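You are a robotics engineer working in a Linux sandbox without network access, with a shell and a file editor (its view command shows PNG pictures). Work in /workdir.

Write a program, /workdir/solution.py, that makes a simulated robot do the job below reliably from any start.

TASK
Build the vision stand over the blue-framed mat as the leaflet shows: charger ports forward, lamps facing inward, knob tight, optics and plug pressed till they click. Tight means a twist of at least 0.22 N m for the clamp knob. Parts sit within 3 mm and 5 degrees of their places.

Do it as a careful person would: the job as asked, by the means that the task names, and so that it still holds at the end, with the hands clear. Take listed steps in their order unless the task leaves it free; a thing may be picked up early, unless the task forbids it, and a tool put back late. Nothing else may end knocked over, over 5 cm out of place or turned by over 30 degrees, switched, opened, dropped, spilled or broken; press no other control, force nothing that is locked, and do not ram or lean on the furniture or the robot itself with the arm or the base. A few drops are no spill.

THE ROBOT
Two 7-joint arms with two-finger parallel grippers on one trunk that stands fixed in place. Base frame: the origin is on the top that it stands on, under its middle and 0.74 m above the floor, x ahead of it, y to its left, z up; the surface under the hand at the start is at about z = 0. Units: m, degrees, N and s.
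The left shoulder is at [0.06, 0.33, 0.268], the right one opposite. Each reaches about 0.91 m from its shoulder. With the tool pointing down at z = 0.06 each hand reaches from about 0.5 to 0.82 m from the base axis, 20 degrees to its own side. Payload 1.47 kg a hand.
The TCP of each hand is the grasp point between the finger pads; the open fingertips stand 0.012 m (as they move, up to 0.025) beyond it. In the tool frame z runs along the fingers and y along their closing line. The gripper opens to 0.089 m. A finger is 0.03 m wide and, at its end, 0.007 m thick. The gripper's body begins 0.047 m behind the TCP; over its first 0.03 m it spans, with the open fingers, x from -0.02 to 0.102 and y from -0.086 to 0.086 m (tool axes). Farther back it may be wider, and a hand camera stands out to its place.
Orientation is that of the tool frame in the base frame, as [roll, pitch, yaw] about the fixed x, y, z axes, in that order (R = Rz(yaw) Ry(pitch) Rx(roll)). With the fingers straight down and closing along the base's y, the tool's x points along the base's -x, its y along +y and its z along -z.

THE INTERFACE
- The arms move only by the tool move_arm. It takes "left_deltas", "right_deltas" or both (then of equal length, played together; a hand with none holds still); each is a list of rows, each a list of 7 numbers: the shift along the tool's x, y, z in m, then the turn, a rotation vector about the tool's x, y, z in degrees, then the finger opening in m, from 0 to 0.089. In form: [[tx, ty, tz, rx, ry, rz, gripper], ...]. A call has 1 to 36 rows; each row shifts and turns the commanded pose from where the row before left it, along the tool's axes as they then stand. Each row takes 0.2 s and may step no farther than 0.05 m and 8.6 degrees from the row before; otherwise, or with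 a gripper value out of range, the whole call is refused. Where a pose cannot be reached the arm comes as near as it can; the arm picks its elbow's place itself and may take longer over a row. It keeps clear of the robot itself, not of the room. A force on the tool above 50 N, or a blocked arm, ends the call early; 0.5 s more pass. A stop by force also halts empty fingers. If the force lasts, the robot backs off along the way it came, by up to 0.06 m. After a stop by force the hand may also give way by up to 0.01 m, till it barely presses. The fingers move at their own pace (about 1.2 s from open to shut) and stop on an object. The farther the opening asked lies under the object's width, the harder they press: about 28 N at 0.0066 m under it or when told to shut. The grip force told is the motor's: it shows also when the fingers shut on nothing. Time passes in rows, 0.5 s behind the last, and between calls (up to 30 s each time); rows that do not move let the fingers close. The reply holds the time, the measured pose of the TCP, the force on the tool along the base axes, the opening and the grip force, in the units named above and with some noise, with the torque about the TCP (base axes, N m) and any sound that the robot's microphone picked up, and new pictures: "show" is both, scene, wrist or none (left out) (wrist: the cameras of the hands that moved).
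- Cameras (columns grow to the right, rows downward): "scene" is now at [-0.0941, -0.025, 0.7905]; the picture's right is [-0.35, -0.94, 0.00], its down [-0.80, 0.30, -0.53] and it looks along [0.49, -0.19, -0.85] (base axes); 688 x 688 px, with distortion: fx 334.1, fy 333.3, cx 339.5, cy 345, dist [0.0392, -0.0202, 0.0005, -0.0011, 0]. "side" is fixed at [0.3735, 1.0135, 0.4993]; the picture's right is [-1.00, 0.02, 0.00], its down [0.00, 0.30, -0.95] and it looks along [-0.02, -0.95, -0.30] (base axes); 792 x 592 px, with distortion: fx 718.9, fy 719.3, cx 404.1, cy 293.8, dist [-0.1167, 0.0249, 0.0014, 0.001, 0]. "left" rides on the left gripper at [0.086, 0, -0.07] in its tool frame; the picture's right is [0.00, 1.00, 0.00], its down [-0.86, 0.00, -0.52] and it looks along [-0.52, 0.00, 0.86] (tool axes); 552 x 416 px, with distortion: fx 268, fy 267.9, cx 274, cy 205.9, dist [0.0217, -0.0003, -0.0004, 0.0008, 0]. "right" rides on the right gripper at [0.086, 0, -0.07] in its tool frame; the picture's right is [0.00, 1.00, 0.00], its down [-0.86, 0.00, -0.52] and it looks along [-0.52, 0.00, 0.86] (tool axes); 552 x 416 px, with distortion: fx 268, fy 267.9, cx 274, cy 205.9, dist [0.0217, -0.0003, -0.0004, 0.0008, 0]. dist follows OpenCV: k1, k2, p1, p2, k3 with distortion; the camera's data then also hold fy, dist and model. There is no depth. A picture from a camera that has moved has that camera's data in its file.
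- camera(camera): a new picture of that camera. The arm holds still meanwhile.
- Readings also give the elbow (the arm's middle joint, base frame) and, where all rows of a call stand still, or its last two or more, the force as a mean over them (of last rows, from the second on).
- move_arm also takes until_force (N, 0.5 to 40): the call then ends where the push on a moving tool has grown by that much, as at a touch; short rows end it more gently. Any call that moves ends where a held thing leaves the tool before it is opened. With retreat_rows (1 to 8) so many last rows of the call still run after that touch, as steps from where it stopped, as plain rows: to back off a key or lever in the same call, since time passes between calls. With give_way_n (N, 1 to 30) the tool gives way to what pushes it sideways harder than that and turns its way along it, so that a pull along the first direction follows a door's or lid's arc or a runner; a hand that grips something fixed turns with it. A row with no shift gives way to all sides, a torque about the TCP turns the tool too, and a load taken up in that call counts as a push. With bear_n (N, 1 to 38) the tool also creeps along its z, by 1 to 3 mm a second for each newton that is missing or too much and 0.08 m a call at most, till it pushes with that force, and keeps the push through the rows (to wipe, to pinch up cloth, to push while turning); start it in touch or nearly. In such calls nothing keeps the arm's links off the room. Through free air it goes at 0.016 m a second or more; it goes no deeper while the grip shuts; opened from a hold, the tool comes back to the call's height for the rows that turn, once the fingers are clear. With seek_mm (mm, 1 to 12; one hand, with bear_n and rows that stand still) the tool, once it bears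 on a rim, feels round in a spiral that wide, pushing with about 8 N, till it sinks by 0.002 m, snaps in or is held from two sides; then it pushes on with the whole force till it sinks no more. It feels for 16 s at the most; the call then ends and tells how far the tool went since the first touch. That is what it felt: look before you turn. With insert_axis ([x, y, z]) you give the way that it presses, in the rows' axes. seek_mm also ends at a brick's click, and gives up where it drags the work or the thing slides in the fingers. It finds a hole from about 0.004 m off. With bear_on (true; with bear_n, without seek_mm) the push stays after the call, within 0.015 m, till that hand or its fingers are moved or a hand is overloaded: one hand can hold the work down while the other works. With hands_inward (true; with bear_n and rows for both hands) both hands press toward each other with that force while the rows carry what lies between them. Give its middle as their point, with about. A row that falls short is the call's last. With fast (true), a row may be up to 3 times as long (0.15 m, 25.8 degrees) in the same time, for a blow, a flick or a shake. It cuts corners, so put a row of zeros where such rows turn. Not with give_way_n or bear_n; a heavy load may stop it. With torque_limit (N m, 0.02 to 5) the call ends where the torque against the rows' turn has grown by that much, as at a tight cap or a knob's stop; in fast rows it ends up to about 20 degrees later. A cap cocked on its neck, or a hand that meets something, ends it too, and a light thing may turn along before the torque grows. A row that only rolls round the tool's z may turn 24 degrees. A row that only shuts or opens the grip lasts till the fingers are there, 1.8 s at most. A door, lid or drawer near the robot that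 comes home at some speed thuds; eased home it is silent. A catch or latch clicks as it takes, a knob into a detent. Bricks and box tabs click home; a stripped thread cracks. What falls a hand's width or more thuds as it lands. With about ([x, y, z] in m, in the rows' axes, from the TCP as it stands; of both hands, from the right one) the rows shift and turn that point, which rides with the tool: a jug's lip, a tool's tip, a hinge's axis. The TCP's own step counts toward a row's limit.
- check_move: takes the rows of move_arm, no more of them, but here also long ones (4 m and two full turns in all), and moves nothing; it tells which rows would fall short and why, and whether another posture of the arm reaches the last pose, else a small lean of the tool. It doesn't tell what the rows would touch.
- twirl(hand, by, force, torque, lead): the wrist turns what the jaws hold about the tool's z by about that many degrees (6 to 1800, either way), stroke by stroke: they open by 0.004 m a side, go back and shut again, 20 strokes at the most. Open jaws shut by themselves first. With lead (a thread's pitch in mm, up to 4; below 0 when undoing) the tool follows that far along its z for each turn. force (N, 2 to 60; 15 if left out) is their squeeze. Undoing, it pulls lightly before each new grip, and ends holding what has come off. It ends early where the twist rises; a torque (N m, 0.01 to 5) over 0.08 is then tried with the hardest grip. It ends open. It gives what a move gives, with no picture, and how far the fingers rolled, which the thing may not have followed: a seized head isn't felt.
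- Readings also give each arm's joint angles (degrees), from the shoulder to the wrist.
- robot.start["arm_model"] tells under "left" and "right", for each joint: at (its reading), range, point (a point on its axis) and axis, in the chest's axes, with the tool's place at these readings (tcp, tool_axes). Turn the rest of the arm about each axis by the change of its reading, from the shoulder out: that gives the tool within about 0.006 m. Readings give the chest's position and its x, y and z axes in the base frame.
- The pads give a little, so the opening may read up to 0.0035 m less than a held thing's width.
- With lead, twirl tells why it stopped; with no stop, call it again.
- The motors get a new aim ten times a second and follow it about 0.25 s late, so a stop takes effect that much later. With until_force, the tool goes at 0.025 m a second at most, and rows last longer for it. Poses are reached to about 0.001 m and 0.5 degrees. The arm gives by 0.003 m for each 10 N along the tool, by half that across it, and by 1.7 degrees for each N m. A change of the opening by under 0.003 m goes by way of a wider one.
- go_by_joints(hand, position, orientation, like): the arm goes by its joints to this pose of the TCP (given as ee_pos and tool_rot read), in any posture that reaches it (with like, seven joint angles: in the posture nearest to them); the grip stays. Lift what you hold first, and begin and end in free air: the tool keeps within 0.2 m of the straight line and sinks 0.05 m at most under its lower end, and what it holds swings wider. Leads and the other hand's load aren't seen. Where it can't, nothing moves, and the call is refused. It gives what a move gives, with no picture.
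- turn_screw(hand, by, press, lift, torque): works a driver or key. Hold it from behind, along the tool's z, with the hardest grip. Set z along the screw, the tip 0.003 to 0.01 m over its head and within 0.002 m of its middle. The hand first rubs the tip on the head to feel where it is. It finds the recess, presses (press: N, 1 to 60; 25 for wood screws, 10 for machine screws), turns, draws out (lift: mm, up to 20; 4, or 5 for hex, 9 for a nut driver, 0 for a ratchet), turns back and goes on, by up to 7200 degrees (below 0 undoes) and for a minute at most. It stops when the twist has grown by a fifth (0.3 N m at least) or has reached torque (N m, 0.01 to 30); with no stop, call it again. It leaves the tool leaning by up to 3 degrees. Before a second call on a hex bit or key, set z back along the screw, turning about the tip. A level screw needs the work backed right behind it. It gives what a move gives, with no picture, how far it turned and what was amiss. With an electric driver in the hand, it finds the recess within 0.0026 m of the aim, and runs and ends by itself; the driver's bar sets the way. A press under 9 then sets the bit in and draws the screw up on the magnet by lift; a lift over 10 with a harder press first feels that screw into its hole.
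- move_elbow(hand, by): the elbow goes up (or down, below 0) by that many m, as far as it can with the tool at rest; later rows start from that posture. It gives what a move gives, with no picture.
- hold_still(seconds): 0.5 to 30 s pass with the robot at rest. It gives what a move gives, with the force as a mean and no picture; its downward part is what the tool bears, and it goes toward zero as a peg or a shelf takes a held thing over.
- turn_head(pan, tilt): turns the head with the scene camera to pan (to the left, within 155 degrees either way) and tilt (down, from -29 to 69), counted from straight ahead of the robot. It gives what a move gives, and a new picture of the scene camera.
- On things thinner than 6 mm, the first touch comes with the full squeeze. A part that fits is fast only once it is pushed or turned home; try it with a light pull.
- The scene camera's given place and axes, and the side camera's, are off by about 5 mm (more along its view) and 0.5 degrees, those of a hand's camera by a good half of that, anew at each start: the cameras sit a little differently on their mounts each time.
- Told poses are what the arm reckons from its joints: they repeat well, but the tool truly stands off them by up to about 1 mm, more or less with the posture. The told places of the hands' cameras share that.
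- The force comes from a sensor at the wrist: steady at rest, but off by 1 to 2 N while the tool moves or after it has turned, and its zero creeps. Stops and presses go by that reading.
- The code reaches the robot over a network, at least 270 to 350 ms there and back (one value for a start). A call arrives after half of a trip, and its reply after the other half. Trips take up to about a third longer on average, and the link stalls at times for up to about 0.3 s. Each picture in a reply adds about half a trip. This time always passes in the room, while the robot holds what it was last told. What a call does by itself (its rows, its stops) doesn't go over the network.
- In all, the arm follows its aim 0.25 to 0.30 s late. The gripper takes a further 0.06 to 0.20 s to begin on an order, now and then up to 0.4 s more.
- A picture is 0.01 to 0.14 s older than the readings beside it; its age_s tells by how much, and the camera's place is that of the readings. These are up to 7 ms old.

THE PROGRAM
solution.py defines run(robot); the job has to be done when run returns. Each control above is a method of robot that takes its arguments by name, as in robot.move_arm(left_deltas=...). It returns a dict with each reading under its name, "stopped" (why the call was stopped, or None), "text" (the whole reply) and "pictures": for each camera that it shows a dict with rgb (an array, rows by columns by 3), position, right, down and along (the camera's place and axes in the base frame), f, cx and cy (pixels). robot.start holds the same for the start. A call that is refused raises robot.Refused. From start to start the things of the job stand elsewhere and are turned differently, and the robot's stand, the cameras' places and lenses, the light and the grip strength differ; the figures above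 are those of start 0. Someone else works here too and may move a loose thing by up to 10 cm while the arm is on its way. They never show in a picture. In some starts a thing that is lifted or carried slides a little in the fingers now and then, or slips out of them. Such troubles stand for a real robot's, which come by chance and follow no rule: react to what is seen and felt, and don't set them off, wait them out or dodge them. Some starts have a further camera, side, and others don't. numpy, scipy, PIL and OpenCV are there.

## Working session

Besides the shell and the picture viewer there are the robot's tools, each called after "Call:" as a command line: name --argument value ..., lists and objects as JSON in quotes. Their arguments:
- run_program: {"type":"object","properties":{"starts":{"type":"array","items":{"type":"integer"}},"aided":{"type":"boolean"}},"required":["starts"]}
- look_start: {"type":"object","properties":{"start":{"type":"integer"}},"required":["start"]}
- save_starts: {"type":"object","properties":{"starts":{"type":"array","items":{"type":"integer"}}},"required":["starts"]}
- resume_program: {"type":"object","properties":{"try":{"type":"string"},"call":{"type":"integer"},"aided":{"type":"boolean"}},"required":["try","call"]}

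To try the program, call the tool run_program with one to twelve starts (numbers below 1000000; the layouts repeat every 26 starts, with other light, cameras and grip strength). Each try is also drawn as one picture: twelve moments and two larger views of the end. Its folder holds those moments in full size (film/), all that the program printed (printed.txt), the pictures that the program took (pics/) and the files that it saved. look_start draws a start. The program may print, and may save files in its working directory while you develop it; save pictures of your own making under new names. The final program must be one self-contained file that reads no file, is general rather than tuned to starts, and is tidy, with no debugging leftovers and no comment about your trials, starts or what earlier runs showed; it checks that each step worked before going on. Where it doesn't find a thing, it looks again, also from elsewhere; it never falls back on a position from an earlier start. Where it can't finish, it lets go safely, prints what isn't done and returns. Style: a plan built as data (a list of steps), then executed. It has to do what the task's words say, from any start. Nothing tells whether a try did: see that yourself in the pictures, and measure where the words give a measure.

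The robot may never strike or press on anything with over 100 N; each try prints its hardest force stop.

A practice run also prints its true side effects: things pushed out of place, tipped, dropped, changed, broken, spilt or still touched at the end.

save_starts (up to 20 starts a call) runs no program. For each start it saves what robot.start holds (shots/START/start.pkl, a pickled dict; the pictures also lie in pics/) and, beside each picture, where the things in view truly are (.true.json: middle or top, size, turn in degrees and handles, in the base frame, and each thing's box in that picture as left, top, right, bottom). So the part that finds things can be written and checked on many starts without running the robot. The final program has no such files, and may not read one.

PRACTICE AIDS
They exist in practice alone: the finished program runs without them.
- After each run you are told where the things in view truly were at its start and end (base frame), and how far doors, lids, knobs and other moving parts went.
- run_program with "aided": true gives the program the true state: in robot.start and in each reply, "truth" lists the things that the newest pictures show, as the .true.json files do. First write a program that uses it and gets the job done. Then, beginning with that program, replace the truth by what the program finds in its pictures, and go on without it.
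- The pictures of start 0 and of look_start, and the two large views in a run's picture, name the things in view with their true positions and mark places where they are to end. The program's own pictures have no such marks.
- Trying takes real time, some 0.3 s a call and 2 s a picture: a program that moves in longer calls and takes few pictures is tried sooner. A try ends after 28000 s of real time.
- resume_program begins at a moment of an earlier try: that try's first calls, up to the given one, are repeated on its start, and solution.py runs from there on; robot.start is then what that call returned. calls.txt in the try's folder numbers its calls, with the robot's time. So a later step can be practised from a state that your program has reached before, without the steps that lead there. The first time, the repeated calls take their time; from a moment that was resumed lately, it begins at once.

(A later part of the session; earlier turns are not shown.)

```bash
cd /workdir && cat src/30_robot.py src/35_parts.py src/40_picture.py
```

```text
# ---------------------------------------------------------------- the robot's own shape

OPEN = 0.089
DOWN = pose(rotation=np.diag([-1.0, 1.0, -1.0]))
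PAD_WIDTH, PAD_LENGTH, PAD_THICKNESS = 31, 41, 6.5

# Capsules along the arm: link, both ends in that link's axes, radius; mm.
LIMBS = [
    (0, (0, 0, -230), (0, 0, 0), 50), (0, (0, 0, 0), (0, 65, 0), 46),
    (1, (0, 68, 0), (0, 68, 105), 44), (1, (0, 68, 105), (0, 0, 105), 44),
    (1, (0, 0, 105), (0, 0, 215), 44),
    (2, (0, 0, 215), (52, 0, 293), 43), (2, (52, 0, 293), (52, -62, 293), 42),
    (3, (0, -66, 0), (-78, -66, 60), 40), (3, (-78, -66, 60), (-78, 0, 60), 40),
    (3, (-78, 0, 60), (-78, 0, 185), 40),
    (4, (0, 0, -157), (0, -52, -85), 31), (4, (0, -52, -85), (0, -50, 0), 35),
    (5, (0, -30, 0), (0, 0, 0), 38), (5, (0, 0, 0), (-76, 0, 0), 38),
    (5, (-76, 0, -12), (-76, 0, 90), 40),
    (6, (2, -16, -125), (5, -24, -70), 34), (6, (2, 16, -125), (5, 24, -70), 34),
    (6, (-35, 0, -110), (-35, 0, -90), 21), (6, (55, 0, -108), (91, 0, -83), 20),
]
MAST_POLE = ((-15, 0, 90), (-160, 0, 740), 25)
HEAD = ((-160, 0, 740), (-130, 0, 800), 90)
MAST_FOOT = Shape(rod(104, 0, 40, 'any', (-16, 0)), Prism((80, 68), 40, 72, 'any', (-16, 0)),
                  Prism((190, 54), 72, 92, 'any', (-23, 0)), spacing=4)
ARM_FOOT = Shape(rod(128, 0, 12, 'any'), rod(100, 12, 170, 'any'),
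                 Prism((60, 56), 12, 50, 'any', (-70, 0)), spacing=4)


def beads(first, last, radius):
    """A capsule given in mm, as spheres (n, 4)."""
    count = 1 + int(np.ceil(np.linalg.norm(np.subtract(last, first)) / (0.8 * radius)))
    return np.linspace((*first, radius), (*last, radius), count) * MM


LIMB_BEADS = np.vstack([beads(*limb[1:]) for limb in LIMBS])
LIMB_LINKS = np.concatenate([[limb[0]] * len(beads(*limb[1:])) for limb in LIMBS])


def tip_reach(width):
    """How far the fingertips stand beyond the TCP; they swing forward as they close."""
    link, inset = 55 * MM, 9 * MM
    ahead = np.sqrt(link ** 2 - (np.array([width, OPEN]) / 2 - inset) ** 2)
    return 12 * MM + ahead[0] - ahead[1]


def finger_prisms(width):
    """Both pads, then the fingers' backs and their links, in the tool's axes."""
    half, tip = width / MM / 2, tip_reach(width) / MM
    # Width, from and to how far behind the tip, from and to how far out of the pad's face.
    pieces = [(PAD_WIDTH, 0, PAD_LENGTH, 0, PAD_THICKNESS), (18, 10, 42, 6, 14), (26, 40, 54, 0, 20),
              (28, 50, 62, -10, 28), (14, 58, 70, 5, 36), (14, 66, 92, 10, 48 - half / 7)]
    return [Prism((across, outer - inner), tip - back, tip - front, 'dark',
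                  (0, side * (half + (inner + outer) / 2)))
            for across, front, back, inner, outer in pieces for side in (1, -1)]


@cache
def fingers_shape(width):
    return Shape(*finger_prisms(width))


@cache
def gripper_shape(width):
    return Shape(*finger_prisms(width),
                 Prism((54, 108), -85, -46, 'any', (6, 0), 12), Prism((74, 104), -155, -85, 'any', corner=20),
                 Prism((28, 32), -122, -79, 'any', (-37, 0)), Prism((38, 30), -102, -63, 'any', (91, 0)),
                 Prism((40, 14), -128, -88, 'any', (56, 0)), spacing=5)


# ---------------------------------------------------------------- the kit

DECK = 16 * MM
PEG_HOLES = {'dark': (62, -62), 'yellow': (62, 62), 'green': (-62, -62), 'red': (-62, 62)}
PLATE = Shape(
    Prism((240, 220), -16, -0.2, 'white', (25, 0), 5),
    Prism((112, 112), -0.2, 0, 'blue'), Prism((68, 68), -0.2, 0),
    *(prism for colour, at in PEG_HOLES.items()
      for prism in (rod(21, -0.2, 0, colour, at), rod(11, -0.2, 0, at=at))),
    Prism((16.4, 10.4), -13, 0, at=(0, 93)), Prism((16.4, 10.4), -13, 0, at=(0, -93)),
    Prism((52, 52), -0.2, 40, 'dark', (116, 0)), Prism((32, 32), -0.2, 40, at=(116, 0)),
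    rod(6, -0.2, 6, 'any', (18, 0)), rod(6, -0.2, 6, 'any', (-18, 0)), spacing=3)

# The furniture of the workplace, in the base plate's frame: x away from the robot, origin on the mat.
LEAFLET = Shape(Prism((300, 424), -3, 0, 'white'), spacing=4)
RACK = Shape(Prism((244, 88), 0, 14, 'white', corner=5), spacing=4)
FURNITURE = [
    (RACK, shift(0, 0.194, -DECK)),
    (LEAFLET, shift(0.208, 0, -DECK) @ turn(EY, -58) @ shift(0.15)),
    (Shape(Prism((60, 400), 0, 130, 'any'), spacing=8), shift(0.335, 0, -DECK)),
    (Shape(Prism((130, 300), 0, 60, 'any', (-120, 50)), Prism((180, 400), 0, 70, 'any'),
           Prism((130, 360), 0, 180, 'any', (20, 20)), Prism((80, 360), 0, 320, 'any', (50, 20)), spacing=8),
     shift(0.3, 0.59, -DECK)),
]
WALL = shift(0.41)
TABLE_LOW, TABLE_HIGH = np.array([-0.39, -0.335]), np.array([0.39, 0.48])


# ---------------------------------------------------------------- pictures

HUES = {'red': (-12, 7), 'orange': (13, 28), 'brass': (31, 47), 'yellow': (39, 58),
        'green': (105, 145), 'blue': (210, 245), 'purple': (260, 290)}
COLOURS = [*HUES, 'dark', 'white', 'grey']
GAMMA = 2.2


def ramp(value, zero, one):
    return np.clip((value - zero) / (one - zero), 0, 1)


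def camera_pose(data):
    axes = np.array([data['right'], data['down'], data['along']]).T
    return pose(data['position'], Rotation.from_matrix(axes).as_matrix())


@dataclass(eq=False)
class Mount:
    """How far a camera truly sits from its told place, in its own axes."""
    error: np.ndarray = field(default_factory=pose)


class Picture:
    """An undistorted picture, with its camera and the pieces of the robot that may block it."""

    def __init__(self, data, mount, spheres=np.zeros((0, 4)), fingers=None):
        self.K = np.array([[data['f'], 0, data['cx']], [0, data.get('fy', data['f']), data['cy']], [0, 0, 1]])
        self.size = data['rgb'].shape[1::-1]
        lookup = cv2.initUndistortRectifyMap(self.K, np.array(data.get('dist', [0] * 5), float), None,
                                             self.K, self.size, cv2.CV_32FC1)
        self.rgb = cv2.remap(np.asarray(data['rgb'], np.uint8), *lookup, cv2.INTER_CUBIC,
                             borderMode=cv2.BORDER_REPLICATE)
        self.told = camera_pose(data)
        self.mount, self.spheres, self.fingers = mount, spheres, fingers

    @property
    def T(self):
        return self.told @ self.mount.error

    @property
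    def eye(self):
        return self.T[:3, 3]

    def project(self, points, T=np.eye(4)):
        """Pixels of points that are given in the frame T."""
        seen = apply(inverse(self.T) @ T, points) @ self.K.T
        return seen[..., :2] / np.maximum(seen[..., 2:], 1e-6)

    def rays(self, pixels):
        return unit(np.insert(pixels, 2, 1.0, -1) @ np.linalg.inv(self.K).T) @ self.T[:3, :3].T

    def within(self, pixels, border=3):
        return np.all((pixels > border) & (pixels < np.array(self.size) - 1 - border), -1)

    def pixel_size(self, point):
        return np.linalg.norm(point - self.eye) / self.K[0, 0]

    @staticmethod
    def sample(image, pixels):
        """The image's values at an array (rows, columns, 2) of pixels."""
        return cv2.remap(image, np.clip(pixels, -9, 9999).astype(np.float32), None, cv2.INTER_LINEAR)

    @cached_property
    def open_view(self):
        """1 where no piece of the robot is in the way, else 0."""
        cell = 4
        pixels = np.stack(np.meshgrid(*(np.arange(0, n, cell) + 1.5 for n in self.size)), -1)
        rays = self.rays(pixels.reshape(-1, 2))
        way, radius = self.spheres[:, :3] - self.eye, self.spheres[:, 3] + 2 * MM
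        ahead = rays @ way.T
        blocked = np.any((ahead > 0) & (np.sum(way ** 2, 1) - ahead ** 2 < radius ** 2), 1)
        if self.fingers:
            blocked |= self.fingers.hides(self.eye + 0.2 * rays, self.eye, 1.5 * MM)
        clear = (~blocked).reshape(pixels.shape[:2]).astype(np.uint8)
        return cv2.resize(clear, None, fx=cell, fy=cell, interpolation=cv2.INTER_NEAREST)

    def shows(self, points, bodies=()):
        """Which of the points lie in the picture, hidden neither by the robot nor by the bodies."""
        pixels = self.project(points)
        seen = self.within(pixels)
        columns, rows = pixels[seen].astype(int).T
        seen[seen] = self.open_view[rows, columns] > 0
        for body in bodies:
            if seen.any():
                seen[seen] = ~body.hides(points[seen], self.eye, -0.7 * MM)
        return seen

    @cached_property
    def smooth(self):
        return cv2.GaussianBlur(self.rgb.astype(np.float32), (0, 0), 0.7)

    @cached_property
    def light(self):
        """The picture in linear light, in which a blurred edge keeps its place."""
        return cv2.GaussianBlur((self.rgb / np.float32(255)) ** GAMMA, (0, 0), 0.6)

    @cached_property
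    def colours(self):
        """For each of COLOURS, how well each pixel matches it, from 0 to 1."""
        value = self.smooth.max(2)
        plain = (np.ptp(self.smooth, axis=2) < 0.2 * value) & (value > 50) & (value < 240) & (self.open_view > 0)
        sample = self.smooth[plain][::7] if plain.sum() > 500 else np.full((1, 3), 150.0)
        rgb = (self.smooth / np.median(sample / sample.mean(1, keepdims=True), 0)).astype(np.float32)
        value = rgb.max(2)
        hue = cv2.cvtColor(rgb, cv2.COLOR_RGB2HSV)[..., 0]
        vivid = ramp(np.ptp(rgb, axis=2) / (value + 20), 0.18, 0.34)
        maps = [vivid * ramp(abs(wrap(hue - (a + b) / 2)) - (b - a) / 2, 4, 0) for a, b in HUES.values()]
        ground = np.where(plain, value, np.median(sample)).clip(0, 255).astype(np.uint8)
        level = value / cv2.medianBlur(ground, 101)
        dark = ramp(level, 0.6, 0.42)
        maps += [(1 - vivid) * share for share in (dark, ramp(level, 1.0, 1.15), 1 - dark)]
        return np.array(maps, np.float16)

    def nearest_edges(self, pixels, normals, reach):
        """Search along each normal: how many pixels off the best edge is, and its contrast."""
        steps = np.arange(-reach - 1.5, reach + 1.51, 0.5)
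        line = pixels[:, None] + steps[:, None] * normals[:, None]
        along = (normals @ [[0, 1], [-1, 0]])[:, None]
        profile = sum(self.sample(self.light, line + k * along) for k in (-1, 0, 1)) / 3
        slope = np.linalg.norm(profile[:, 4:] - profile[:, :-4], axis=2)
        before, here, after = slope[:, :-2], slope[:, 1:-1], slope[:, 2:]
        steps = steps[3:-3]
        shown = profile ** (1 / GAMMA)
        contrast = np.linalg.norm(shown[:, 5:-1] - shown[:, 1:-5], axis=2) / (shown[:, 3:-3].max(2) + 0.1)
        merit = np.sqrt(contrast) * np.exp(-0.7 * (steps / reach) ** 2) * (here >= before) * (here > after)
        best = np.arange(len(pixels)), merit.argmax(1)
        bend = np.minimum(before[best] - 2 * here[best] + after[best], -1e-9)
        offset = steps[best[1]] + np.clip(0.25 * (before[best] - after[best]) / bend, -0.25, 0.25)
        return offset, contrast[best] * (merit[best] > 0)


# ---------------------------------------------------------------- fitting shapes to edges

class Match:
    """A body's edge points, paired with the nearest edges in one picture."""

    def __init__(self, body, picture, reach, others=(), masked=True):
        points, tangents, bounding = body.shape.edges(apply(inverse(body.T), picture.eye))
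        pixels = picture.project(points, body.T)
        along = picture.project(points + MM * tangents, body.T) - pixels
        seen = picture.shows(apply(body.T, points), others) if masked else picture.within(pixels)
        self.picture, self.points, self.bounding = picture, points[seen], bounding[seen]
        self.share = seen.mean() if len(seen) else 0.0
        self.normals = unit(along[seen]) @ [[0, -1], [1, 0]]
        self.length = np.minimum(np.linalg.norm(along[seen], axis=1) * body.shape.spacing / MM, 4) / 4
        self.offset = self.contrast = np.zeros(0)
        if seen.any():
            self.offset, self.contrast = picture.nearest_edges(pixels[seen], self.normals, reach)
        self.targets = pixels[seen] + self.offset[:, None] * self.normals
        self.weights = self.length * ramp(self.contrast, 0.05, 0.35) * np.where(self.bounding, 1, 0.5)

    def misses(self, T):
        """By how many pixels each point misses its edge if the body stands at T."""
        return np.sum((self.picture.project(self.points, T) - self.targets) * self.normals, 1)


def solve(misses, weights, start, spread, tolerance):
    """Robust least squares, with each unknown drawn toward zero within its spread."""
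    x, spread = np.array(start, float), np.array(spread, float)
    first = misses(x)
    J = np.array([(misses(x + 1e-5 * way) - first) / 1e-5 for way in np.eye(len(x))]).T
    change = np.zeros(len(x))
    for _ in range(8):
        w = weights / (1 + ((first + J @ change) / tolerance) ** 2) ** 2
        change = -np.linalg.solve(J.T * w @ J + np.diag(spread ** -2), J.T * w @ first + x / spread ** 2)
    return x + change


def fit(body, pictures, spread, others=(), reaches=(5, 3, 2, 2), axes=np.eye(3)):
    """The body, moved so that its edges meet those in the pictures.

    The spread tells how far it may go: mm along, then degrees about, each of the axes.
    """
    spread = np.r_[np.array(spread[:3]) * MM, np.radians(spread[3:])] + 1e-9
    pivot = pose(body.middle, axes)
    local = inverse(pivot) @ body.T
    x = np.zeros(6)
    for reach in reaches:
        moved = Body(body.shape, pivot @ nudge(x) @ local)
        matches = [Match(moved, picture, reach, others) for picture in pictures]
        x = solve(lambda x: np.concatenate([m.misses(pivot @ nudge(x) @ local) for m in matches]),
                  np.concatenate([m.weights for m in matches]), x, spread, 0.6 * reach)
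    return Body(body.shape, pivot @ nudge(x) @ local)


def edge_support(body, pictures, others=()):
    """The share of the body's outline along which the pictures show an edge."""
    found = total = 0.0
    for picture in pictures:
        match = Match(body, picture, 2, others)
        length = match.length * match.bounding
        found += length @ (ramp(abs(match.offset), 1.8, 0.9) * ramp(match.contrast, 0.06, 0.2))
        total += length.sum()
    return found / (total + 1)
```

```bash
cd /workdir && cat src/45_search.py src/50_motion.py src/60_bench.py
```

```text
# ---------------------------------------------------------------- finding shapes by colour

def directions(count):
    """Unit vectors spread evenly over the sphere."""
    z = 1 - (2 * np.arange(count) + 1) / count
    angle = np.arange(count) * np.pi * (3 - np.sqrt(5))
    return np.c_[np.sqrt(1 - z * z) * np.cos(angle), np.sqrt(1 - z * z) * np.sin(angle), z]


class Stencil:
    """Points on a shape that should show its colours, and points beside it that should not."""
    ways = directions(160)

    def __init__(self, shape):
        points, normals, colours = shape.skin
        names = [name for name in COLOURS if name in colours]
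        shares = np.array([np.sum(colours == name) ** 0.4 for name in names])
        random = np.random.default_rng(0)
        picks = np.concatenate([random.choice(np.flatnonzero(colours == name), int(130 * share / shares.sum()))
                                for name, share in zip(names, shares)])
        points, normals, colours = points[picks], normals[picks], colours[picks]
        rim, a, b, rim_colours = shape.creases
        picks = random.choice(len(rim), 40)
        halo = np.r_[points[::2] + 3.5 * MM * normals[::2], (rim + 2.5 * MM * (a + b))[picks]]
        halo_colours = np.r_[colours[::2], rim_colours[picks]]
        telling = ~np.isin(halo_colours, ('any', 'grey'))
        halo, halo_colours = halo[telling], halo_colours[telling]
        self.middle = shape.middle
        self.points = np.insert(np.r_[points, halo], 3, 1, 1).T.astype(np.float32)
        self.colours = np.array([COLOURS.index(name) for name in np.r_[colours, halo_colours]])
        groups = np.r_[colours, ['halo'] * len(halo)]
        self.groups = (groups[:, None] == np.array(names + ['halo'])).astype(np.float32)
        self.weights = np.array([np.r_[np.maximum(normals @ way - 0.1, 0) * ~shape.hides(points, 9 * way),
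                                       ~shape.hides(halo - way, 9 * way, 1.5 * MM)]
                                 for way in self.ways], np.float32)

    def scores(self, poses, pictures):
        """How well the colours match at each of the poses (n, 4, 4), from 0 to 1."""
        middles = poses[:, :3, :3] @ self.middle + poses[:, :3, 3]
        matched, seen, expected = np.zeros((3, len(poses), self.groups.shape[1]))
        for picture in pictures:
            if not picture.within(picture.project(middles), -20).any():
                continue
            way = np.einsum('nji,nj->ni', poses[:, :3, :3], picture.eye - middles)
            weights = self.weights[np.argmax(way @ self.ways.T, 1)]
            weights /= np.linalg.norm(way, axis=1, keepdims=True)
            u, v, depth = np.moveaxis((picture.K @ inverse(picture.T)[:3] @ poses).astype(np.float32)
                                      @ self.points, 1, 0)
            (columns, rows), depth = picture.size, np.maximum(depth, 1e-3)
            u, v = (u / depth + 0.5).astype(np.int32), (v / depth + 0.5).astype(np.int32)
            inside = (u > 0) & (u < columns) & (v > 0) & (v < rows)
            index = (v * columns + u) * inside
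            expected = np.maximum(expected, weights @ self.groups)
            weights = weights * (inside & (picture.open_view.take(index) > 0))
            seen += weights @ self.groups
            matched += (weights * picture.colours.take(index + self.colours * rows * columns)) @ self.groups
        share = matched / np.maximum(seen, 0.6 * expected + 1e-6)
        say = np.sqrt(expected[:, :-1]) + 1e-6
        inside = (np.sum(say * np.sqrt(share[:, :-1]), 1) / say.sum(1)) ** 2
        return inside * (1 - share[:, -1])

    def climb(self, poses, pictures, spread, rounds=6, tries=40):
        """Improve each pose by shrinking random steps; the spread is in mm and degrees."""
        random = np.random.default_rng(0)
        spread = np.r_[np.array(spread[:3]) * MM, np.radians(spread[3:])]
        for shrink in 0.7 ** np.arange(rounds):
            steps = random.normal(size=(tries, 6)) * spread * shrink
            steps[0] = 0
            middles = poses[:, :3, :3] @ self.middle + poses[:, :3, 3]
            tried = np.repeat(poses[:, None], tries, 1)
            tried[..., :3, :3] = Rotation.from_rotvec(steps[:, 3:]).as_matrix() @ tried[..., :3, :3]
            tried[..., :3, 3] = middles[:, None] + steps[:, :3] - tried[..., :3, :3] @ self.middle
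            scores = self.scores(tried.reshape(-1, 4, 4), pictures).reshape(len(poses), tries)
            poses = tried[np.arange(len(poses)), scores.argmax(1)]
        return poses, scores.max(1)


stencil_of = cache(Stencil)


def colour_spots(pictures, colour, height, size, middle, reach, count):
    """The places at that height round which the pictures agree best on the colour."""
    cell = 3 * MM
    line = np.arange(-reach, reach, cell)
    grid = np.stack(np.meshgrid(middle[0] + line, middle[1] + line, [height]), -1)[:, :, 0]
    total = seen = 0
    for picture in pictures:
        pixels = picture.project(grid)
        clear = picture.sample(picture.open_view.astype(np.float32), pixels)
        total += clear * picture.sample(picture.colours[COLOURS.index(colour)].astype(np.float32), pixels)
        seen += clear
    agreed = (total / (seen + 0.3)) ** 2
    near, wide = (ndimage.gaussian_filter(agreed, size / cell * k) for k in (0.3, 0.6))
    spots = near - 0.8 * wide
    peaks = (spots == ndimage.maximum_filter(spots, 5)) & (spots > 0.005)
    return grid[peaks][np.argsort(-spots[peaks])[:count]]


def find_plate(pictures):
    """The base plate, found by its blue frame and coloured rings, or None."""
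    spots = colour_spots(pictures, 'blue', DECK, 0.13, (0.35, 0), 0.6, 4)
    if not len(spots):
        return None
    poses = np.array([pose(spot) @ turn(EZ, yaw) for spot in spots for yaw in range(0, 360, 15)])
    poses, scores = stencil_of(PLATE).climb(poses, pictures, (12, 12, 0, 0, 0, 8), rounds=8)
    return Body(PLATE, poses[scores.argmax()]) if scores.max() > 0.3 else None


# ---------------------------------------------------------------- moving the arms

class Trouble(Exception):
    """Something that was tried did not work."""


class Room:
    """What an arm must keep off: the table, the wall behind it, and a cloud of points."""

    def __init__(self, points, wall):
        self.points, self.wall = points, wall
        self.tree = cKDTree(points)

    def distance(self, points, limit):
        nearest = np.minimum(self.tree.query(points, distance_upper_bound=limit)[0], limit)
        return np.minimum(nearest, np.minimum(points[..., 2], -apply(inverse(self.wall), points)[..., 0]))

    def near(self, point, reach):
        return self.points[self.tree.query_ball_point(point, reach)]


def gaps(a, b):
    """The gap between each sphere of a (n, i, 4) and each of b (n, j, 4)."""
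    squares = (np.sum(a[..., :3] ** 2, -1)[..., None] + np.sum(b[..., :3] ** 2, -1)[..., None, :]
               - 2 * a[..., :3] @ transposed(b[..., :3]))
    return np.sqrt(np.maximum(squares, 0)) - a[..., 3, None] - b[..., None, :, 3]


@cache
def sparse_cloud(shape):
    return thinned(np.r_[shape.creases[0], shape.skin[0]], 14 * MM)


class Arm:
    """One arm: its readings, its clearances and its moves."""
    SELF_GAP, ROOM_GAP, TOOL_GAP = 14 * MM, 20 * MM, 14 * MM
    PACE = np.array([1.0, 1.0, 0.8, 0.8, 0.6, 0.6, 0.4])
    MAY_MEET = (LIMB_LINKS[:, None] - LIMB_LINKS >= 3) | ((LIMB_LINKS[:, None] == 6) & (LIMB_LINKS == 4))

    def __init__(self, robot, name):
        self.robot, self.name = robot, name
        self.chain = Chain(robot.start['arm_model'][name], robot.start['chest position'])
        self.foot = Body(ARM_FOOT, pose(self.chain.shoulder * [1, 1, 0]))
        self.mount = Mount()
        self.other = None
        self.load = None
        self.opening = OPEN
        self.read(robot.start)
        self.camera = inverse(self.T) @ camera_pose(robot.start['pictures'][name])

    def read(self, reply):
        position, angles, self.q, self.force, self.torque = (
            np.array(reply[f'{self.name}_{key}'], float)
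            for key in ('ee_pos', 'tool_rot', 'joint angles', 'contact_force', 'ft_torque'))
        self.T = pose(position, Rotation.from_euler('xyz', angles, degrees=True).as_matrix())
        self.width = reply[f'{self.name}_gripper_width']
        return reply

    def picture(self):
        data = self.robot.camera(camera=self.name)['pictures'][self.name]
        tool = camera_pose(data) @ inverse(self.camera)
        spheres = np.r_[self.spheres(self.q)[0, LIMB_LINKS < 5], self.neighbours()]
        return Picture(data, self.mount, spheres, Body(fingers_shape(round(self.width, 4)), tool))

    # Clearances

    def spheres(self, q):
        origins, axes = self.chain.frames(q)
        middles = origins[:, LIMB_LINKS] + np.einsum('nkij,kj->nki', axes[:, LIMB_LINKS], LIMB_BEADS[:, :3])
        return np.insert(middles, 3, LIMB_BEADS[:, 3], 2)

    def neighbours(self):
        return np.r_[self.other.spheres(self.other.q)[0], beads(*MAST_POLE), beads(*HEAD)]

    def limb_slack(self, q, room):
        """For each posture, how much more room the links have than they need."""
        own = self.spheres(q)
        inner = np.minimum(gaps(own, own)[:, self.MAY_MEET].min(1), gaps(own, self.neighbours()).min((1, 2)))
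        limbs = own[:, (LIMB_LINKS > 0) & (LIMB_LINKS < 6)]
        outer = (room.distance(limbs[..., :3], 0.09) - limbs[..., 3]).min(1)
        return np.minimum(inner - self.SELF_GAP, outer - self.ROOM_GAP)

    def tool_slack(self, positions, rotations, room, opening=None, load=None):
        """For each tool pose, how much more room the gripper and its load have than they need."""
        points = sparse_cloud(gripper_shape(round(opening or self.width, 2)))
        load = load or self.load
        if load:
            points = np.r_[points, apply(load.T, sparse_cloud(load.shape))]
        points = points @ transposed(rotations) + positions[..., None, :]
        return room.distance(points, 0.03).min(-1) - self.TOOL_GAP

    def slack(self, q, room):
        origins, axes = self.chain.frames(q)
        return np.minimum(self.limb_slack(q, room), self.tool_slack(origins[:, 6], axes[:, 6], room))

    def choose_posture(self, poses, room, near=None):
        """A posture at the first pose from which the tool can go on through the others.

        Gives it with a measure of its awkwardness, or None.
        """
        near = self.q if near is None else near
        options = self.chain.postures(poses[-1], 7.0)
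        if not len(options):
            return None
        slack = self.limb_slack(options, room)
        ends = np.minimum(options - self.chain.low, self.chain.high - options)
        awkward = (2 * ramp(slack, 0.02, 0) + np.sum(ramp(ends, 20, 0) ** 2, 1) + ramp(options[:, 3], 55, 25)
                   + 0.5 * ramp(abs(options[:, 1]), 12, 0) + 0.5 * ramp(abs(options[:, 5]), 15, 0)
                   + np.sum((options[:, [2, 4]] / 130) ** 2, 1))
        travel = np.linalg.norm((options - near) * self.PACE, axis=1) / 250
        for index in [i for i in np.argsort(awkward + travel) if slack[i] > 0][:12:2]:
            path = [options[index]]
            for T in poses[-2::-1]:
                path.append(self.chain.follow(path[-1], T))
                if path[-1] is None or abs(path[-1] - path[-2]).max() > 50:
                    break
            else:
                if self.limb_slack(np.array(path), room).min() > 0:
                    return path[-1], awkward[index]
        return None

    # Moves through free air

    def route(self, goal, room):
        """Postures that lead to the goal along clear straight lines of the joints, or None."""
        floor = np.minimum(self.slack(np.array([self.q, goal]), room) - MM, 0)

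        def clear(a, b):
            line = np.linspace(a, b, 2 + int(np.linalg.norm((b - a) * self.PACE) / 2))
            nearness = [ramp(np.linalg.norm((line - end) * self.PACE, axis=1), 25, 8) for end in (self.q, goal)]
            needed = np.min(floor[:, None] * nearness, 0)
            return all(np.all(self.slack(line[part], room) >= needed[part])
                       for part in (slice(len(line) // 2 % 5, None, 5), slice(None)))

        def raised(q):
            higher = self.chain.follow(q, shift(z=0.1) @ self.chain.forward(q))
            return [[q]] + ([[q, higher]] if higher is not None and clear(q, higher) else [])

        def nearest(tree, q):
            return min(tree, key=lambda branch: np.linalg.norm((branch[-1] - q) * self.PACE))

        def shortened(path):
            if len(path) == 1:
                return []
            skip = next(i for i in range(len(path) - 1, 0, -1) if i == 1 or clear(path[0], path[i]))
            return [path[skip]] + shortened(path[skip:])

        if clear(self.q, goal):
            return [goal]
        trees = raised(self.q), raised(goal)
        for out, back in itertools.product(*trees):
            if len(out + back) > 2 and clear(out[-1], back[-1]):
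                return shortened(out + back[::-1])
        random = np.random.default_rng(0)
        for count in range(300):
            aim = self.q + random.random() * (goal - self.q)
            aim[1::2] += random.random() * (UPRIGHT[1::2] - aim[1::2])
            aim = np.clip(aim + random.normal(size=7) * min(5 + count, 60), self.chain.low + 8, self.chain.high - 8)
            if self.slack(aim, room)[0] < 0:
                continue
            branches = [nearest(tree, aim) for tree in trees]
            reached = [clear(branch[-1], aim) for branch in branches]
            if all(reached):
                return shortened(branches[0] + [aim] + branches[1][::-1])
            for tree, branch in itertools.compress(zip(trees, branches), reached):
                tree.append(branch + [aim])
        return None

    def legs(self, a, b):
        """Cut a line of the joints into legs on which the tool keeps near a straight line."""
        tcp = self.chain.frames(np.linspace(a, b, 9))[0][:, 6]
        bulge = np.linalg.norm(tcp - np.linspace(tcp[0], tcp[-1], 9), axis=1).max()
        if bulge < 0.12 and tcp[:, 2].min() > min(tcp[0, 2], tcp[-1, 2]) - 0.03:
            return [b]
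        return self.legs(a, (a + b) / 2) + self.legs((a + b) / 2, b)

    def travel(self, goal, room):
        """Go to a posture by the joints."""
        route = self.route(goal, room)
        if route is None:
            raise Trouble(f'the {self.name} arm has no clear way')
        for q in [q for a, b in itertools.pairwise([self.q] + route) for q in self.legs(a, b)]:
            T = self.chain.forward(q)
            angles = Rotation.from_matrix(T[:3, :3]).as_euler('xyz', degrees=True)
            try:
                reply = self.read(self.robot.go_by_joints(
                    hand=self.name, position=T[:3, 3].tolist(), orientation=angles.tolist(), like=q.tolist()))
            except self.robot.Refused as refusal:
                raise Trouble(f'the {self.name} arm cannot go there: {refusal}') from None
            if reply['stopped']:
                raise Trouble(f'the {self.name} arm was stopped: {reply["stopped"]}')

    # Straight moves

    def rows(self, *poses, step=0.02, swing=6.0):
        """Rows that lead from where the tool is through the poses."""
        rows = []
        for a, b in itertools.pairwise((self.T, *poses)):
            distance, angle = apart(a, b)
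            count = int(max(1, np.ceil(distance / step), np.ceil(angle / swing)))
            whole = step_of(inverse(a) @ b)
            for i in range(count):
                row = step_of(inverse(nudge(whole * i / count)) @ nudge(whole * (i + 1) / count))
                rows.append([*row[:3].tolist(), *np.degrees(row[3:]).tolist(), self.opening])
        return rows

    def still(self, count):
        return [[0.0] * 6 + [self.opening]] * count

    def play(self, rows, **options):
        for first in range(0, len(rows), 36):
            reply = self.read(self.robot.move_arm(**{f'{self.name}_deltas': rows[first:first + 36]}, **options))
            if reply['stopped']:
                break
        return reply

    def grip(self, opening):
        self.opening = float(np.clip(opening, 0, OPEN))
        return self.play(self.still(1))


UPRIGHT = np.array([0.0, -30, 0, 125, 0, 85, 0])


# ---------------------------------------------------------------- the workplace as seen

class Bench:
    """Both arms, and what is known of the workplace."""

    def __init__(self, robot):
        self.robot = robot
        self.arms = left, right = Arm(robot, 'left'), Arm(robot, 'right')
        left.other, right.other = right, left
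        self.plate = None
        self.parts = []
        self.overview = []

    def furniture(self):
        return ([Body(shape, self.plate.T @ T) for shape, T in FURNITURE]
                + [Body(MAST_FOOT, pose())] + [arm.foot for arm in self.arms])

    def bodies(self):
        return [self.plate] + self.furniture()

    def room(self):
        return Room(np.vstack([body.cloud for body in self.bodies()]), self.plate.T @ WALL)

    def park(self, arm):
        goal = UPRIGHT + [-115, 0, 0, 0, 0, 0, arm.q[6]]
        if abs(arm.q - goal).max() > 10:
            arm.travel(goal, self.room())

    def look(self, arm, target, distance, azimuths, slants):
        """A picture of the target from the first of these directions that the arm can take, or None."""
        self.park(arm.other)
        room = self.room()
        for slant, azimuth in itertools.product(slants, azimuths):
            eye = pose(target) @ turn(EZ, azimuth + 90) @ turn(EX, 180 - slant) @ shift(z=-distance)
            T = eye @ inverse(arm.camera)
            if arm.tool_slack(T[:3, 3], T[:3, :3], room) < 0:
                continue
            if posture := arm.choose_posture([T], room):
                arm.travel(posture[0], room)
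                return arm.picture()
        return None
```

```bash
cd /workdir && cat dev/spy.py dev/h1.py dev/t_cal.py dev/e7.py dev/e8.py lay.py
```

```text
import time as _time, pickle as _pickle
np.set_printoptions(precision=2,suppress=True,linewidth=200)
_LOG=open('log.txt','w')
def log(*a): print(*a,file=_LOG,flush=True)
class Spy:
    def __init__(s,robot): s._r=robot; s.start=robot.start; s.Refused=robot.Refused; s.n=0; s.t0=_time.time(); s.truth=robot.start.get('truth'); s.last=robot.start; s.inside=0
    def __getattr__(s,name):
        def call(**kw):
            s.n+=1; t=_time.time()
            h=kw.get('hand') or kw.get('camera') or ('left' if 'left_deltas' in kw else 'right')
            opts={k:v for k,v in kw.items() if k not in('hand','camera','left_deltas','right_deltas','position','orientation','like')}
            rows=kw.get(h+'_deltas')
            head=f'  #{s.n} {name} {h[0]} '+(f'{len(rows)}r ' if rows else '')+(str(opts) if opts else '')
            try: o=getattr(s._r,name)(**kw)
            except s.Refused as e: log(head,'REFUSED',np.array(kw.get('like',[])),e); s.n-=1; raise
            s.inside+=_time.time()-t
            if 'truth' in o and o['truth']: s.truth=o['truth']
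            notes=[l for l in o['text'].split('\n') if not l.startswith(('left_','right_','chest','head','clock','left joints allow','right joints allow','truth','taken'))]
            if h+'_ee_pos' in o:
                s.last=o
                dq=' dq%.0f'%abs(np.array(kw['like'])-o[h+'_joint angles']).max()+' q'+str(np.round(o[h+'_joint angles']).astype(int)) if 'like' in kw else ''
                log(head,'t',o['clock'],'p',np.array(o[h+'_ee_pos'])*1000,'F',np.array(o[h+'_contact_force']),'M',np.array(o[h+'_ft_torque']),'w',round(o[h+'_gripper_width']*1000,1),o[h+'_grip_force'],dq,*notes)
            else: log(head,*[n[:300] for n in notes])
            return o
        return call
def slim(p):
    return dict(rgb=p.rgb,K=p.K,size=p.size,told=p.told,error=p.mount.error,spheres=p.spheres,hand=getattr(p,'hand',None),width=getattr(p,'width',None),tool=p.fingers.T if p.fingers else None,tag=getattr(p,'tag',None),q=getattr(p,'q',None),n=getattr(p,'n',None),extra=getattr(p,'extra',None))
PICS=[]
_pic=Arm.picture
def _picture(self):
    p=_pic(self); p.hand=self.name; p.width=self.width; p.q=self.q; p.n=self.robot.n; PICS.append(p); log('    pic',len(PICS)-1); return p
Arm.picture=_picture
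def dump(**extra): _pickle.dump(dict(pics=[slim(p) for p in PICS],**extra),open('p.pkl','wb'))
import glob,os,time
for f in sorted(glob.glob('/workdir/src/*.py')): exec(compile(open(f).read(),f,'exec'))
for f in ('dev/pic0.py','dev/mont.py'): exec(open('/workdir/'+f).read())
import pickle
sys.path.insert(0,'/workdir')
np.set_printoptions(precision=2,suppress=True,linewidth=170)
def crop(pic,bodies,size=300,span=None,gam=0.7,centre=None,flip=True):
    """zoomed crop round the first body with edges drawn"""
    b=bodies[0] if bodies else None
    c3=b.middle if centre is None else centre
    c=pic.project(c3); r=(span or b.shape.radius*1.25)/pic.pixel_size(c3); k=size/(2*r)
    im=cv2.warpAffine(pic.rgb,np.array([[k,0,size/2-k*c[0]],[0,k,size/2-k*c[1]]]),(size,size),flags=cv2.INTER_CUBIC)
    im=(255*(im/255.)**gam).astype(np.uint8)
    for b in bodies:
        p,t,bd=b.shape.edges(apply(inverse(b.T),pic.eye)); uv=(pic.project(p,b.T)-c)*k+size/2
        for u,x in zip(uv,bd):
            if abs(u).max()<5000: cv2.circle(im,tuple(np.round(u*4).astype(int).tolist()),3,(0,255,255) if x else (255,0,255),-1,cv2.LINE_AA,2)
    return np.ascontiguousarray(im[::-1,::-1]) if flip else im
def ortho(pic,T,xr,yr,res,grid=10,gam=0.7):
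    p=Pic.__new__(Pic); p.rgb=pic.rgb; p.f=np.diag(pic.K)[:2]; p.c=pic.K[:2,2]; p.dist=np.zeros(5); p.T=pic.T
    return p.ortho(T,xr,yr,res,grid,gam)
def label(im,t): cv2.putText(im,t,(2,im.shape[0]-4),0,0.42,(0,0,0),3); cv2.putText(im,t,(2,im.shape[0]-4),0,0.42,(255,255,0),1); return im
def load(run):
    if isinstance(run,int): run=glob.glob('/workdir/runs/%03d_*'%run)[0]
    D=pickle.load(open(run+'/p.pkl','rb')); M={}; out=[]
    for d in D['pics']:
        p=Picture.__new__(Picture); p.__dict__.update({k:v for k,v in d.items() if k not in('error','tool')})
        p.mount=M.setdefault(d['hand'],Mount(d['error'])); p.fingers=Body(fingers_shape(round(d['width'],4)),d['tool']); out.append(p)
    D['pics']=out; D['mounts']=M; D['start']=int(run.split('start')[-1]); return D
def measure(shape,obs,spread=(3,3,0,0,0,3),jit=0.3,prior=1.0,reach=2,masked=True,only=False,quiet=False):
    """obs: list of (T, pictures, others). Prints fitted prism dimensions."""
    K=len(shape.prisms); rows=[];res=[];W=[]; npic=sum(len(o[1]) for o in obs); n=6*K+6*len(obs)+3*npic+1; k=0
    for gi,(T,pics,others) in enumerate(obs):
        for p in pics:
            m=Match(Body(shape,T),p,reach,others,masked); P=m.points; k+=1
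            if not len(P): continue
            r=m.misses(T); G=np.array([(m.misses(T@pose(1e-4*e))-r)*10 for e in np.eye(3)]).T  # px per mm
            J=np.zeros((len(P),n)); done=np.zeros(len(P),bool)
            for i,pr in list(enumerate(shape.prisms))[::-1]:
                mid=np.full(len(P),(pr.top+pr.bottom)/2)
                on=(abs(pr.distance(P[:,0],P[:,1],mid))<1e-6)&(P[:,2]>pr.bottom-1e-6)&(P[:,2]<pr.top+1e-6)&~done; done|=on
                d=(P[:,:2]-pr.at)/pr.half; rod_=abs(pr.corner-pr.half[0])<1e-9
                J[on,6*i]=((G[:,0]*d[:,0]+rod_*G[:,1]*d[:,1])/2)[on]; J[on,6*i+1]=0 if rod_ else (G[:,1]*d[:,1]/2)[on]
                J[on,6*i+2]=G[on,0]*(pr.at[0]!=0); J[on,6*i+3]=G[on,1]*(pr.at[1]!=0)
                thin=pr.top-pr.bottom<0.3*MM
                J[on,6*i+4]=(G[:,2]*(abs(P[:,2]-pr.bottom)<1e-6))[on]*(not thin); J[on,6*i+5]=(G[:,2]*(abs(P[:,2]-pr.top)<1e-6))[on]*(not thin)
            pv=pose(apply(T,shape.middle))
            for a in range(6):
                e=np.zeros(6); e[a]=1e-4 if a<3 else np.radians(.1); J[:,6*K+6*gi+a]=(m.misses(pv@nudge(e)@inverse(pv)@T)-r)*10
            o=6*K+6*len(obs)+3*(k-1); J[:,o:o+3]=G
            a,b=[p.sample(p.smooth,(m.targets+s*2*m.normals)[None])[0].mean(1) for s in(1,-1)]; J[:,-1]=(a-b)/(a+b+10)
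            rows.append(J);res.append(r);W.append(m.weights*(m.bounding if only else 1))
    J=np.vstack(rows);r=np.concatenate(res);W=np.concatenate(W)
    sp=np.r_[[prior]*(6*K),list(spread)*len(obs),[jit]*(3*npic),1]+1e-6; x=np.zeros(n)
    for tol in (reach,reach,1,1,.7,.7,.7):
        w=W/(1+((r+J@x)/tol)**2)**2; H=J.T*w@J+np.diag(sp**-2); x=-np.linalg.solve(H,J.T*w@r)
    sd=np.sqrt(np.diag(np.linalg.inv(H)))
    print('res %.3f -> %.3f  bias %.2f'%(np.median(abs(r[W>.2])),np.median(abs((r+J@x)[W>.2])),x[-1]))
    if not quiet:
      for i,pr in enumerate(shape.prisms):
        v=np.r_[2*pr.half,pr.at,pr.bottom,pr.top]/MM
        print('  ',pr.colour,' '.join('%s %.4g>%.2f'%(nm,a,a+d) for nm,a,d,s in zip(('sx','sy','x','y','z0','z1'),v,x[6*i:],sd[6*i:]) if s<0.5*prior))
    return x
exec(open('dev/h1.py').read())
N=pose((0.086,0,-0.0695),Rotation.from_matrix(np.array([[0,1,0],[-0.8557,0,-0.5174],[-0.5174,0,0.8557]]).T).as_matrix())
for run in sorted(glob.glob('runs/010_*')):
    D=load(run); plate=Body(PLATE,D['plate']); pics=D['pics']
    for h in ('left','right'):
        ps=[p for p in pics if p.hand==h]
        own=[]
        for p in ps:
            T,s=stencil_of(PLATE).climb(plate.T[None],[p],(6,6,0,0,0,1.5))
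            b=fit(Body(PLATE,T[0]),[p],(9,9,9,2,2,2),reaches=(6,4,2,2)); own.append(b); p.t0=p.told
        M=[Match(b,p,2) for b,p in zip(own,ps)]; mt=ps[0].mount
        print('own',np.median(np.concatenate([abs(m.misses(b.T)) for m,b in zip(M,own)])))
        for mode in ('cam','tcp','camR_tcpP'):
            for p in ps:
                p.told=p.t0 if mode=='cam' else p.extra[1]@N if mode=='tcp' else pose(p.extra[1][:3,3],(p.t0@inverse(N))[:3,:3])@N
            def miss(x):
                mt.error=nudge(x[:6]); T=plate.T@nudge(x[6:12])@np.diag([1+x[12]]*3+[1])
                return np.concatenate([m.misses(T) for m in M])
            x=np.zeros(13)
            for tol in (20,5,1,1): x=solve(miss,np.concatenate([m.weights for m in M]),x,[.005]*3+[.01]*3+[.1]*3+[1e-2,1e-2,.1,.1],tol)
            r=miss(x); T=plate.T@nudge(x[6:12])@np.diag([1+x[12]]*3+[1])
            d=np.array([solve(lambda y:m.misses(pose(y)@T),m.weights,np.zeros(3),[.01]*3,1) for m in M])*1e3
            print(run[-7:],h,mode,'mount',x[:3]*1e3,np.degrees(x[3:6]),'plate',T[:3,3]*1e3,np.degrees(x[9:12]),'scale %.4f'%x[12],'res %.3f'%np.median(abs(r)),'sd',d.std(0))
def run(robot):
    robot=Spy(robot); B=Bench(robot)
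    B.plate=find_plate([Picture(robot.start['pictures'][c],Mount()) for c in ('scene','left','right')])
    try:
      for arm in B.arms:
        c=B.plate.T[:3,3]; a=heading(c-arm.chain.shoulder)
        for da,sl in ((-80,25),(0,35),(80,25),(170,15)):
            try:
                p=B.look(arm,c,0.3,a+da+np.array([0,-20,20]),[sl,sl+15])
                if p: p.tag='cal'
            except Trouble as e: print(e)
        for x,y in itertools.product((-0.2,0,0.17),(-0.24,0,0.26)):
            t=apply(B.plate.T,(x,y,-DECK))
            if (x,y)!=(0,0) and (t[1]>0)==(arm.name=='left'):
              try:
                p=B.look(arm,t,0.3,heading(t-arm.chain.shoulder)+np.array([0,40,-40,90,-90,135,-135,180]),[10,25])
                if p: p.tag='sur'
                else: print('no view',t)
              except Trouble as e: print(e)
    finally:
        dump(plate=B.plate.T); print(_time.time()-robot.t0,robot.inside,_time.strftime('%X'))
def run(robot):
    robot=Spy(robot); B=Bench(robot)
    B.plate=find_plate([Picture(robot.start['pictures'][c],Mount()) for c in ('scene','left','right')])
    try:
      for arm in B.arms:
        c=B.plate.T[:3,3]; a=heading(c-arm.chain.shoulder)
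        for da,sl,d in ((-90,31,.2),(-45,31,.17),(0,31,.2),(0,31,.3),(0,55,.2),(0,10,.2),(45,45,.2),(90,31,.2),(135,31,.22),(175,25,.25),(-135,31,.22)):
            try:
                p=B.look(arm,c,d,a+da+np.array([0,-20,20]),[sl])
                if p:
                    p.tag='cal'; T0=arm.T; arm.read(robot.hold_still(seconds=0.5)); p.extra=(T0,arm.T,arm.q)
            except Trouble as e: print(e)
    finally:
        dump(plate=B.plate.T); print(_time.time()-robot.t0,robot.inside,_time.strftime('%X'))
import json,glob,pickle
import numpy as np
def truth(s):
    out=[]
    for f in glob.glob(f'shots/{s}/pics/*.true.json'):
        for t in json.load(open(f))['things']:
            if not any(o['name']==t['name'] and o['centre']==t['centre'] for o in out): out.append(t)
    return out
if __name__=='__main__':
    import collections
    D=collections.defaultdict(list)
    for s in range(26):
        T=truth(s)
        d=pickle.load(open(f'shots/{s}/start.pkl','rb'))
        print(s,len(T),d['left_ee_pos'],d['right_ee_pos'],d['head pan, tilt'],[ (t['name'],t['tilt']) for t in T if t.get('tilt',0)])
        for t in T: D[t['name']].append(t['centre']+[t['yaw']]+t['size'])
    for k,v in D.items():
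        v=np.array(v); print(k,len(v),v.min(0),v.max(0))
```

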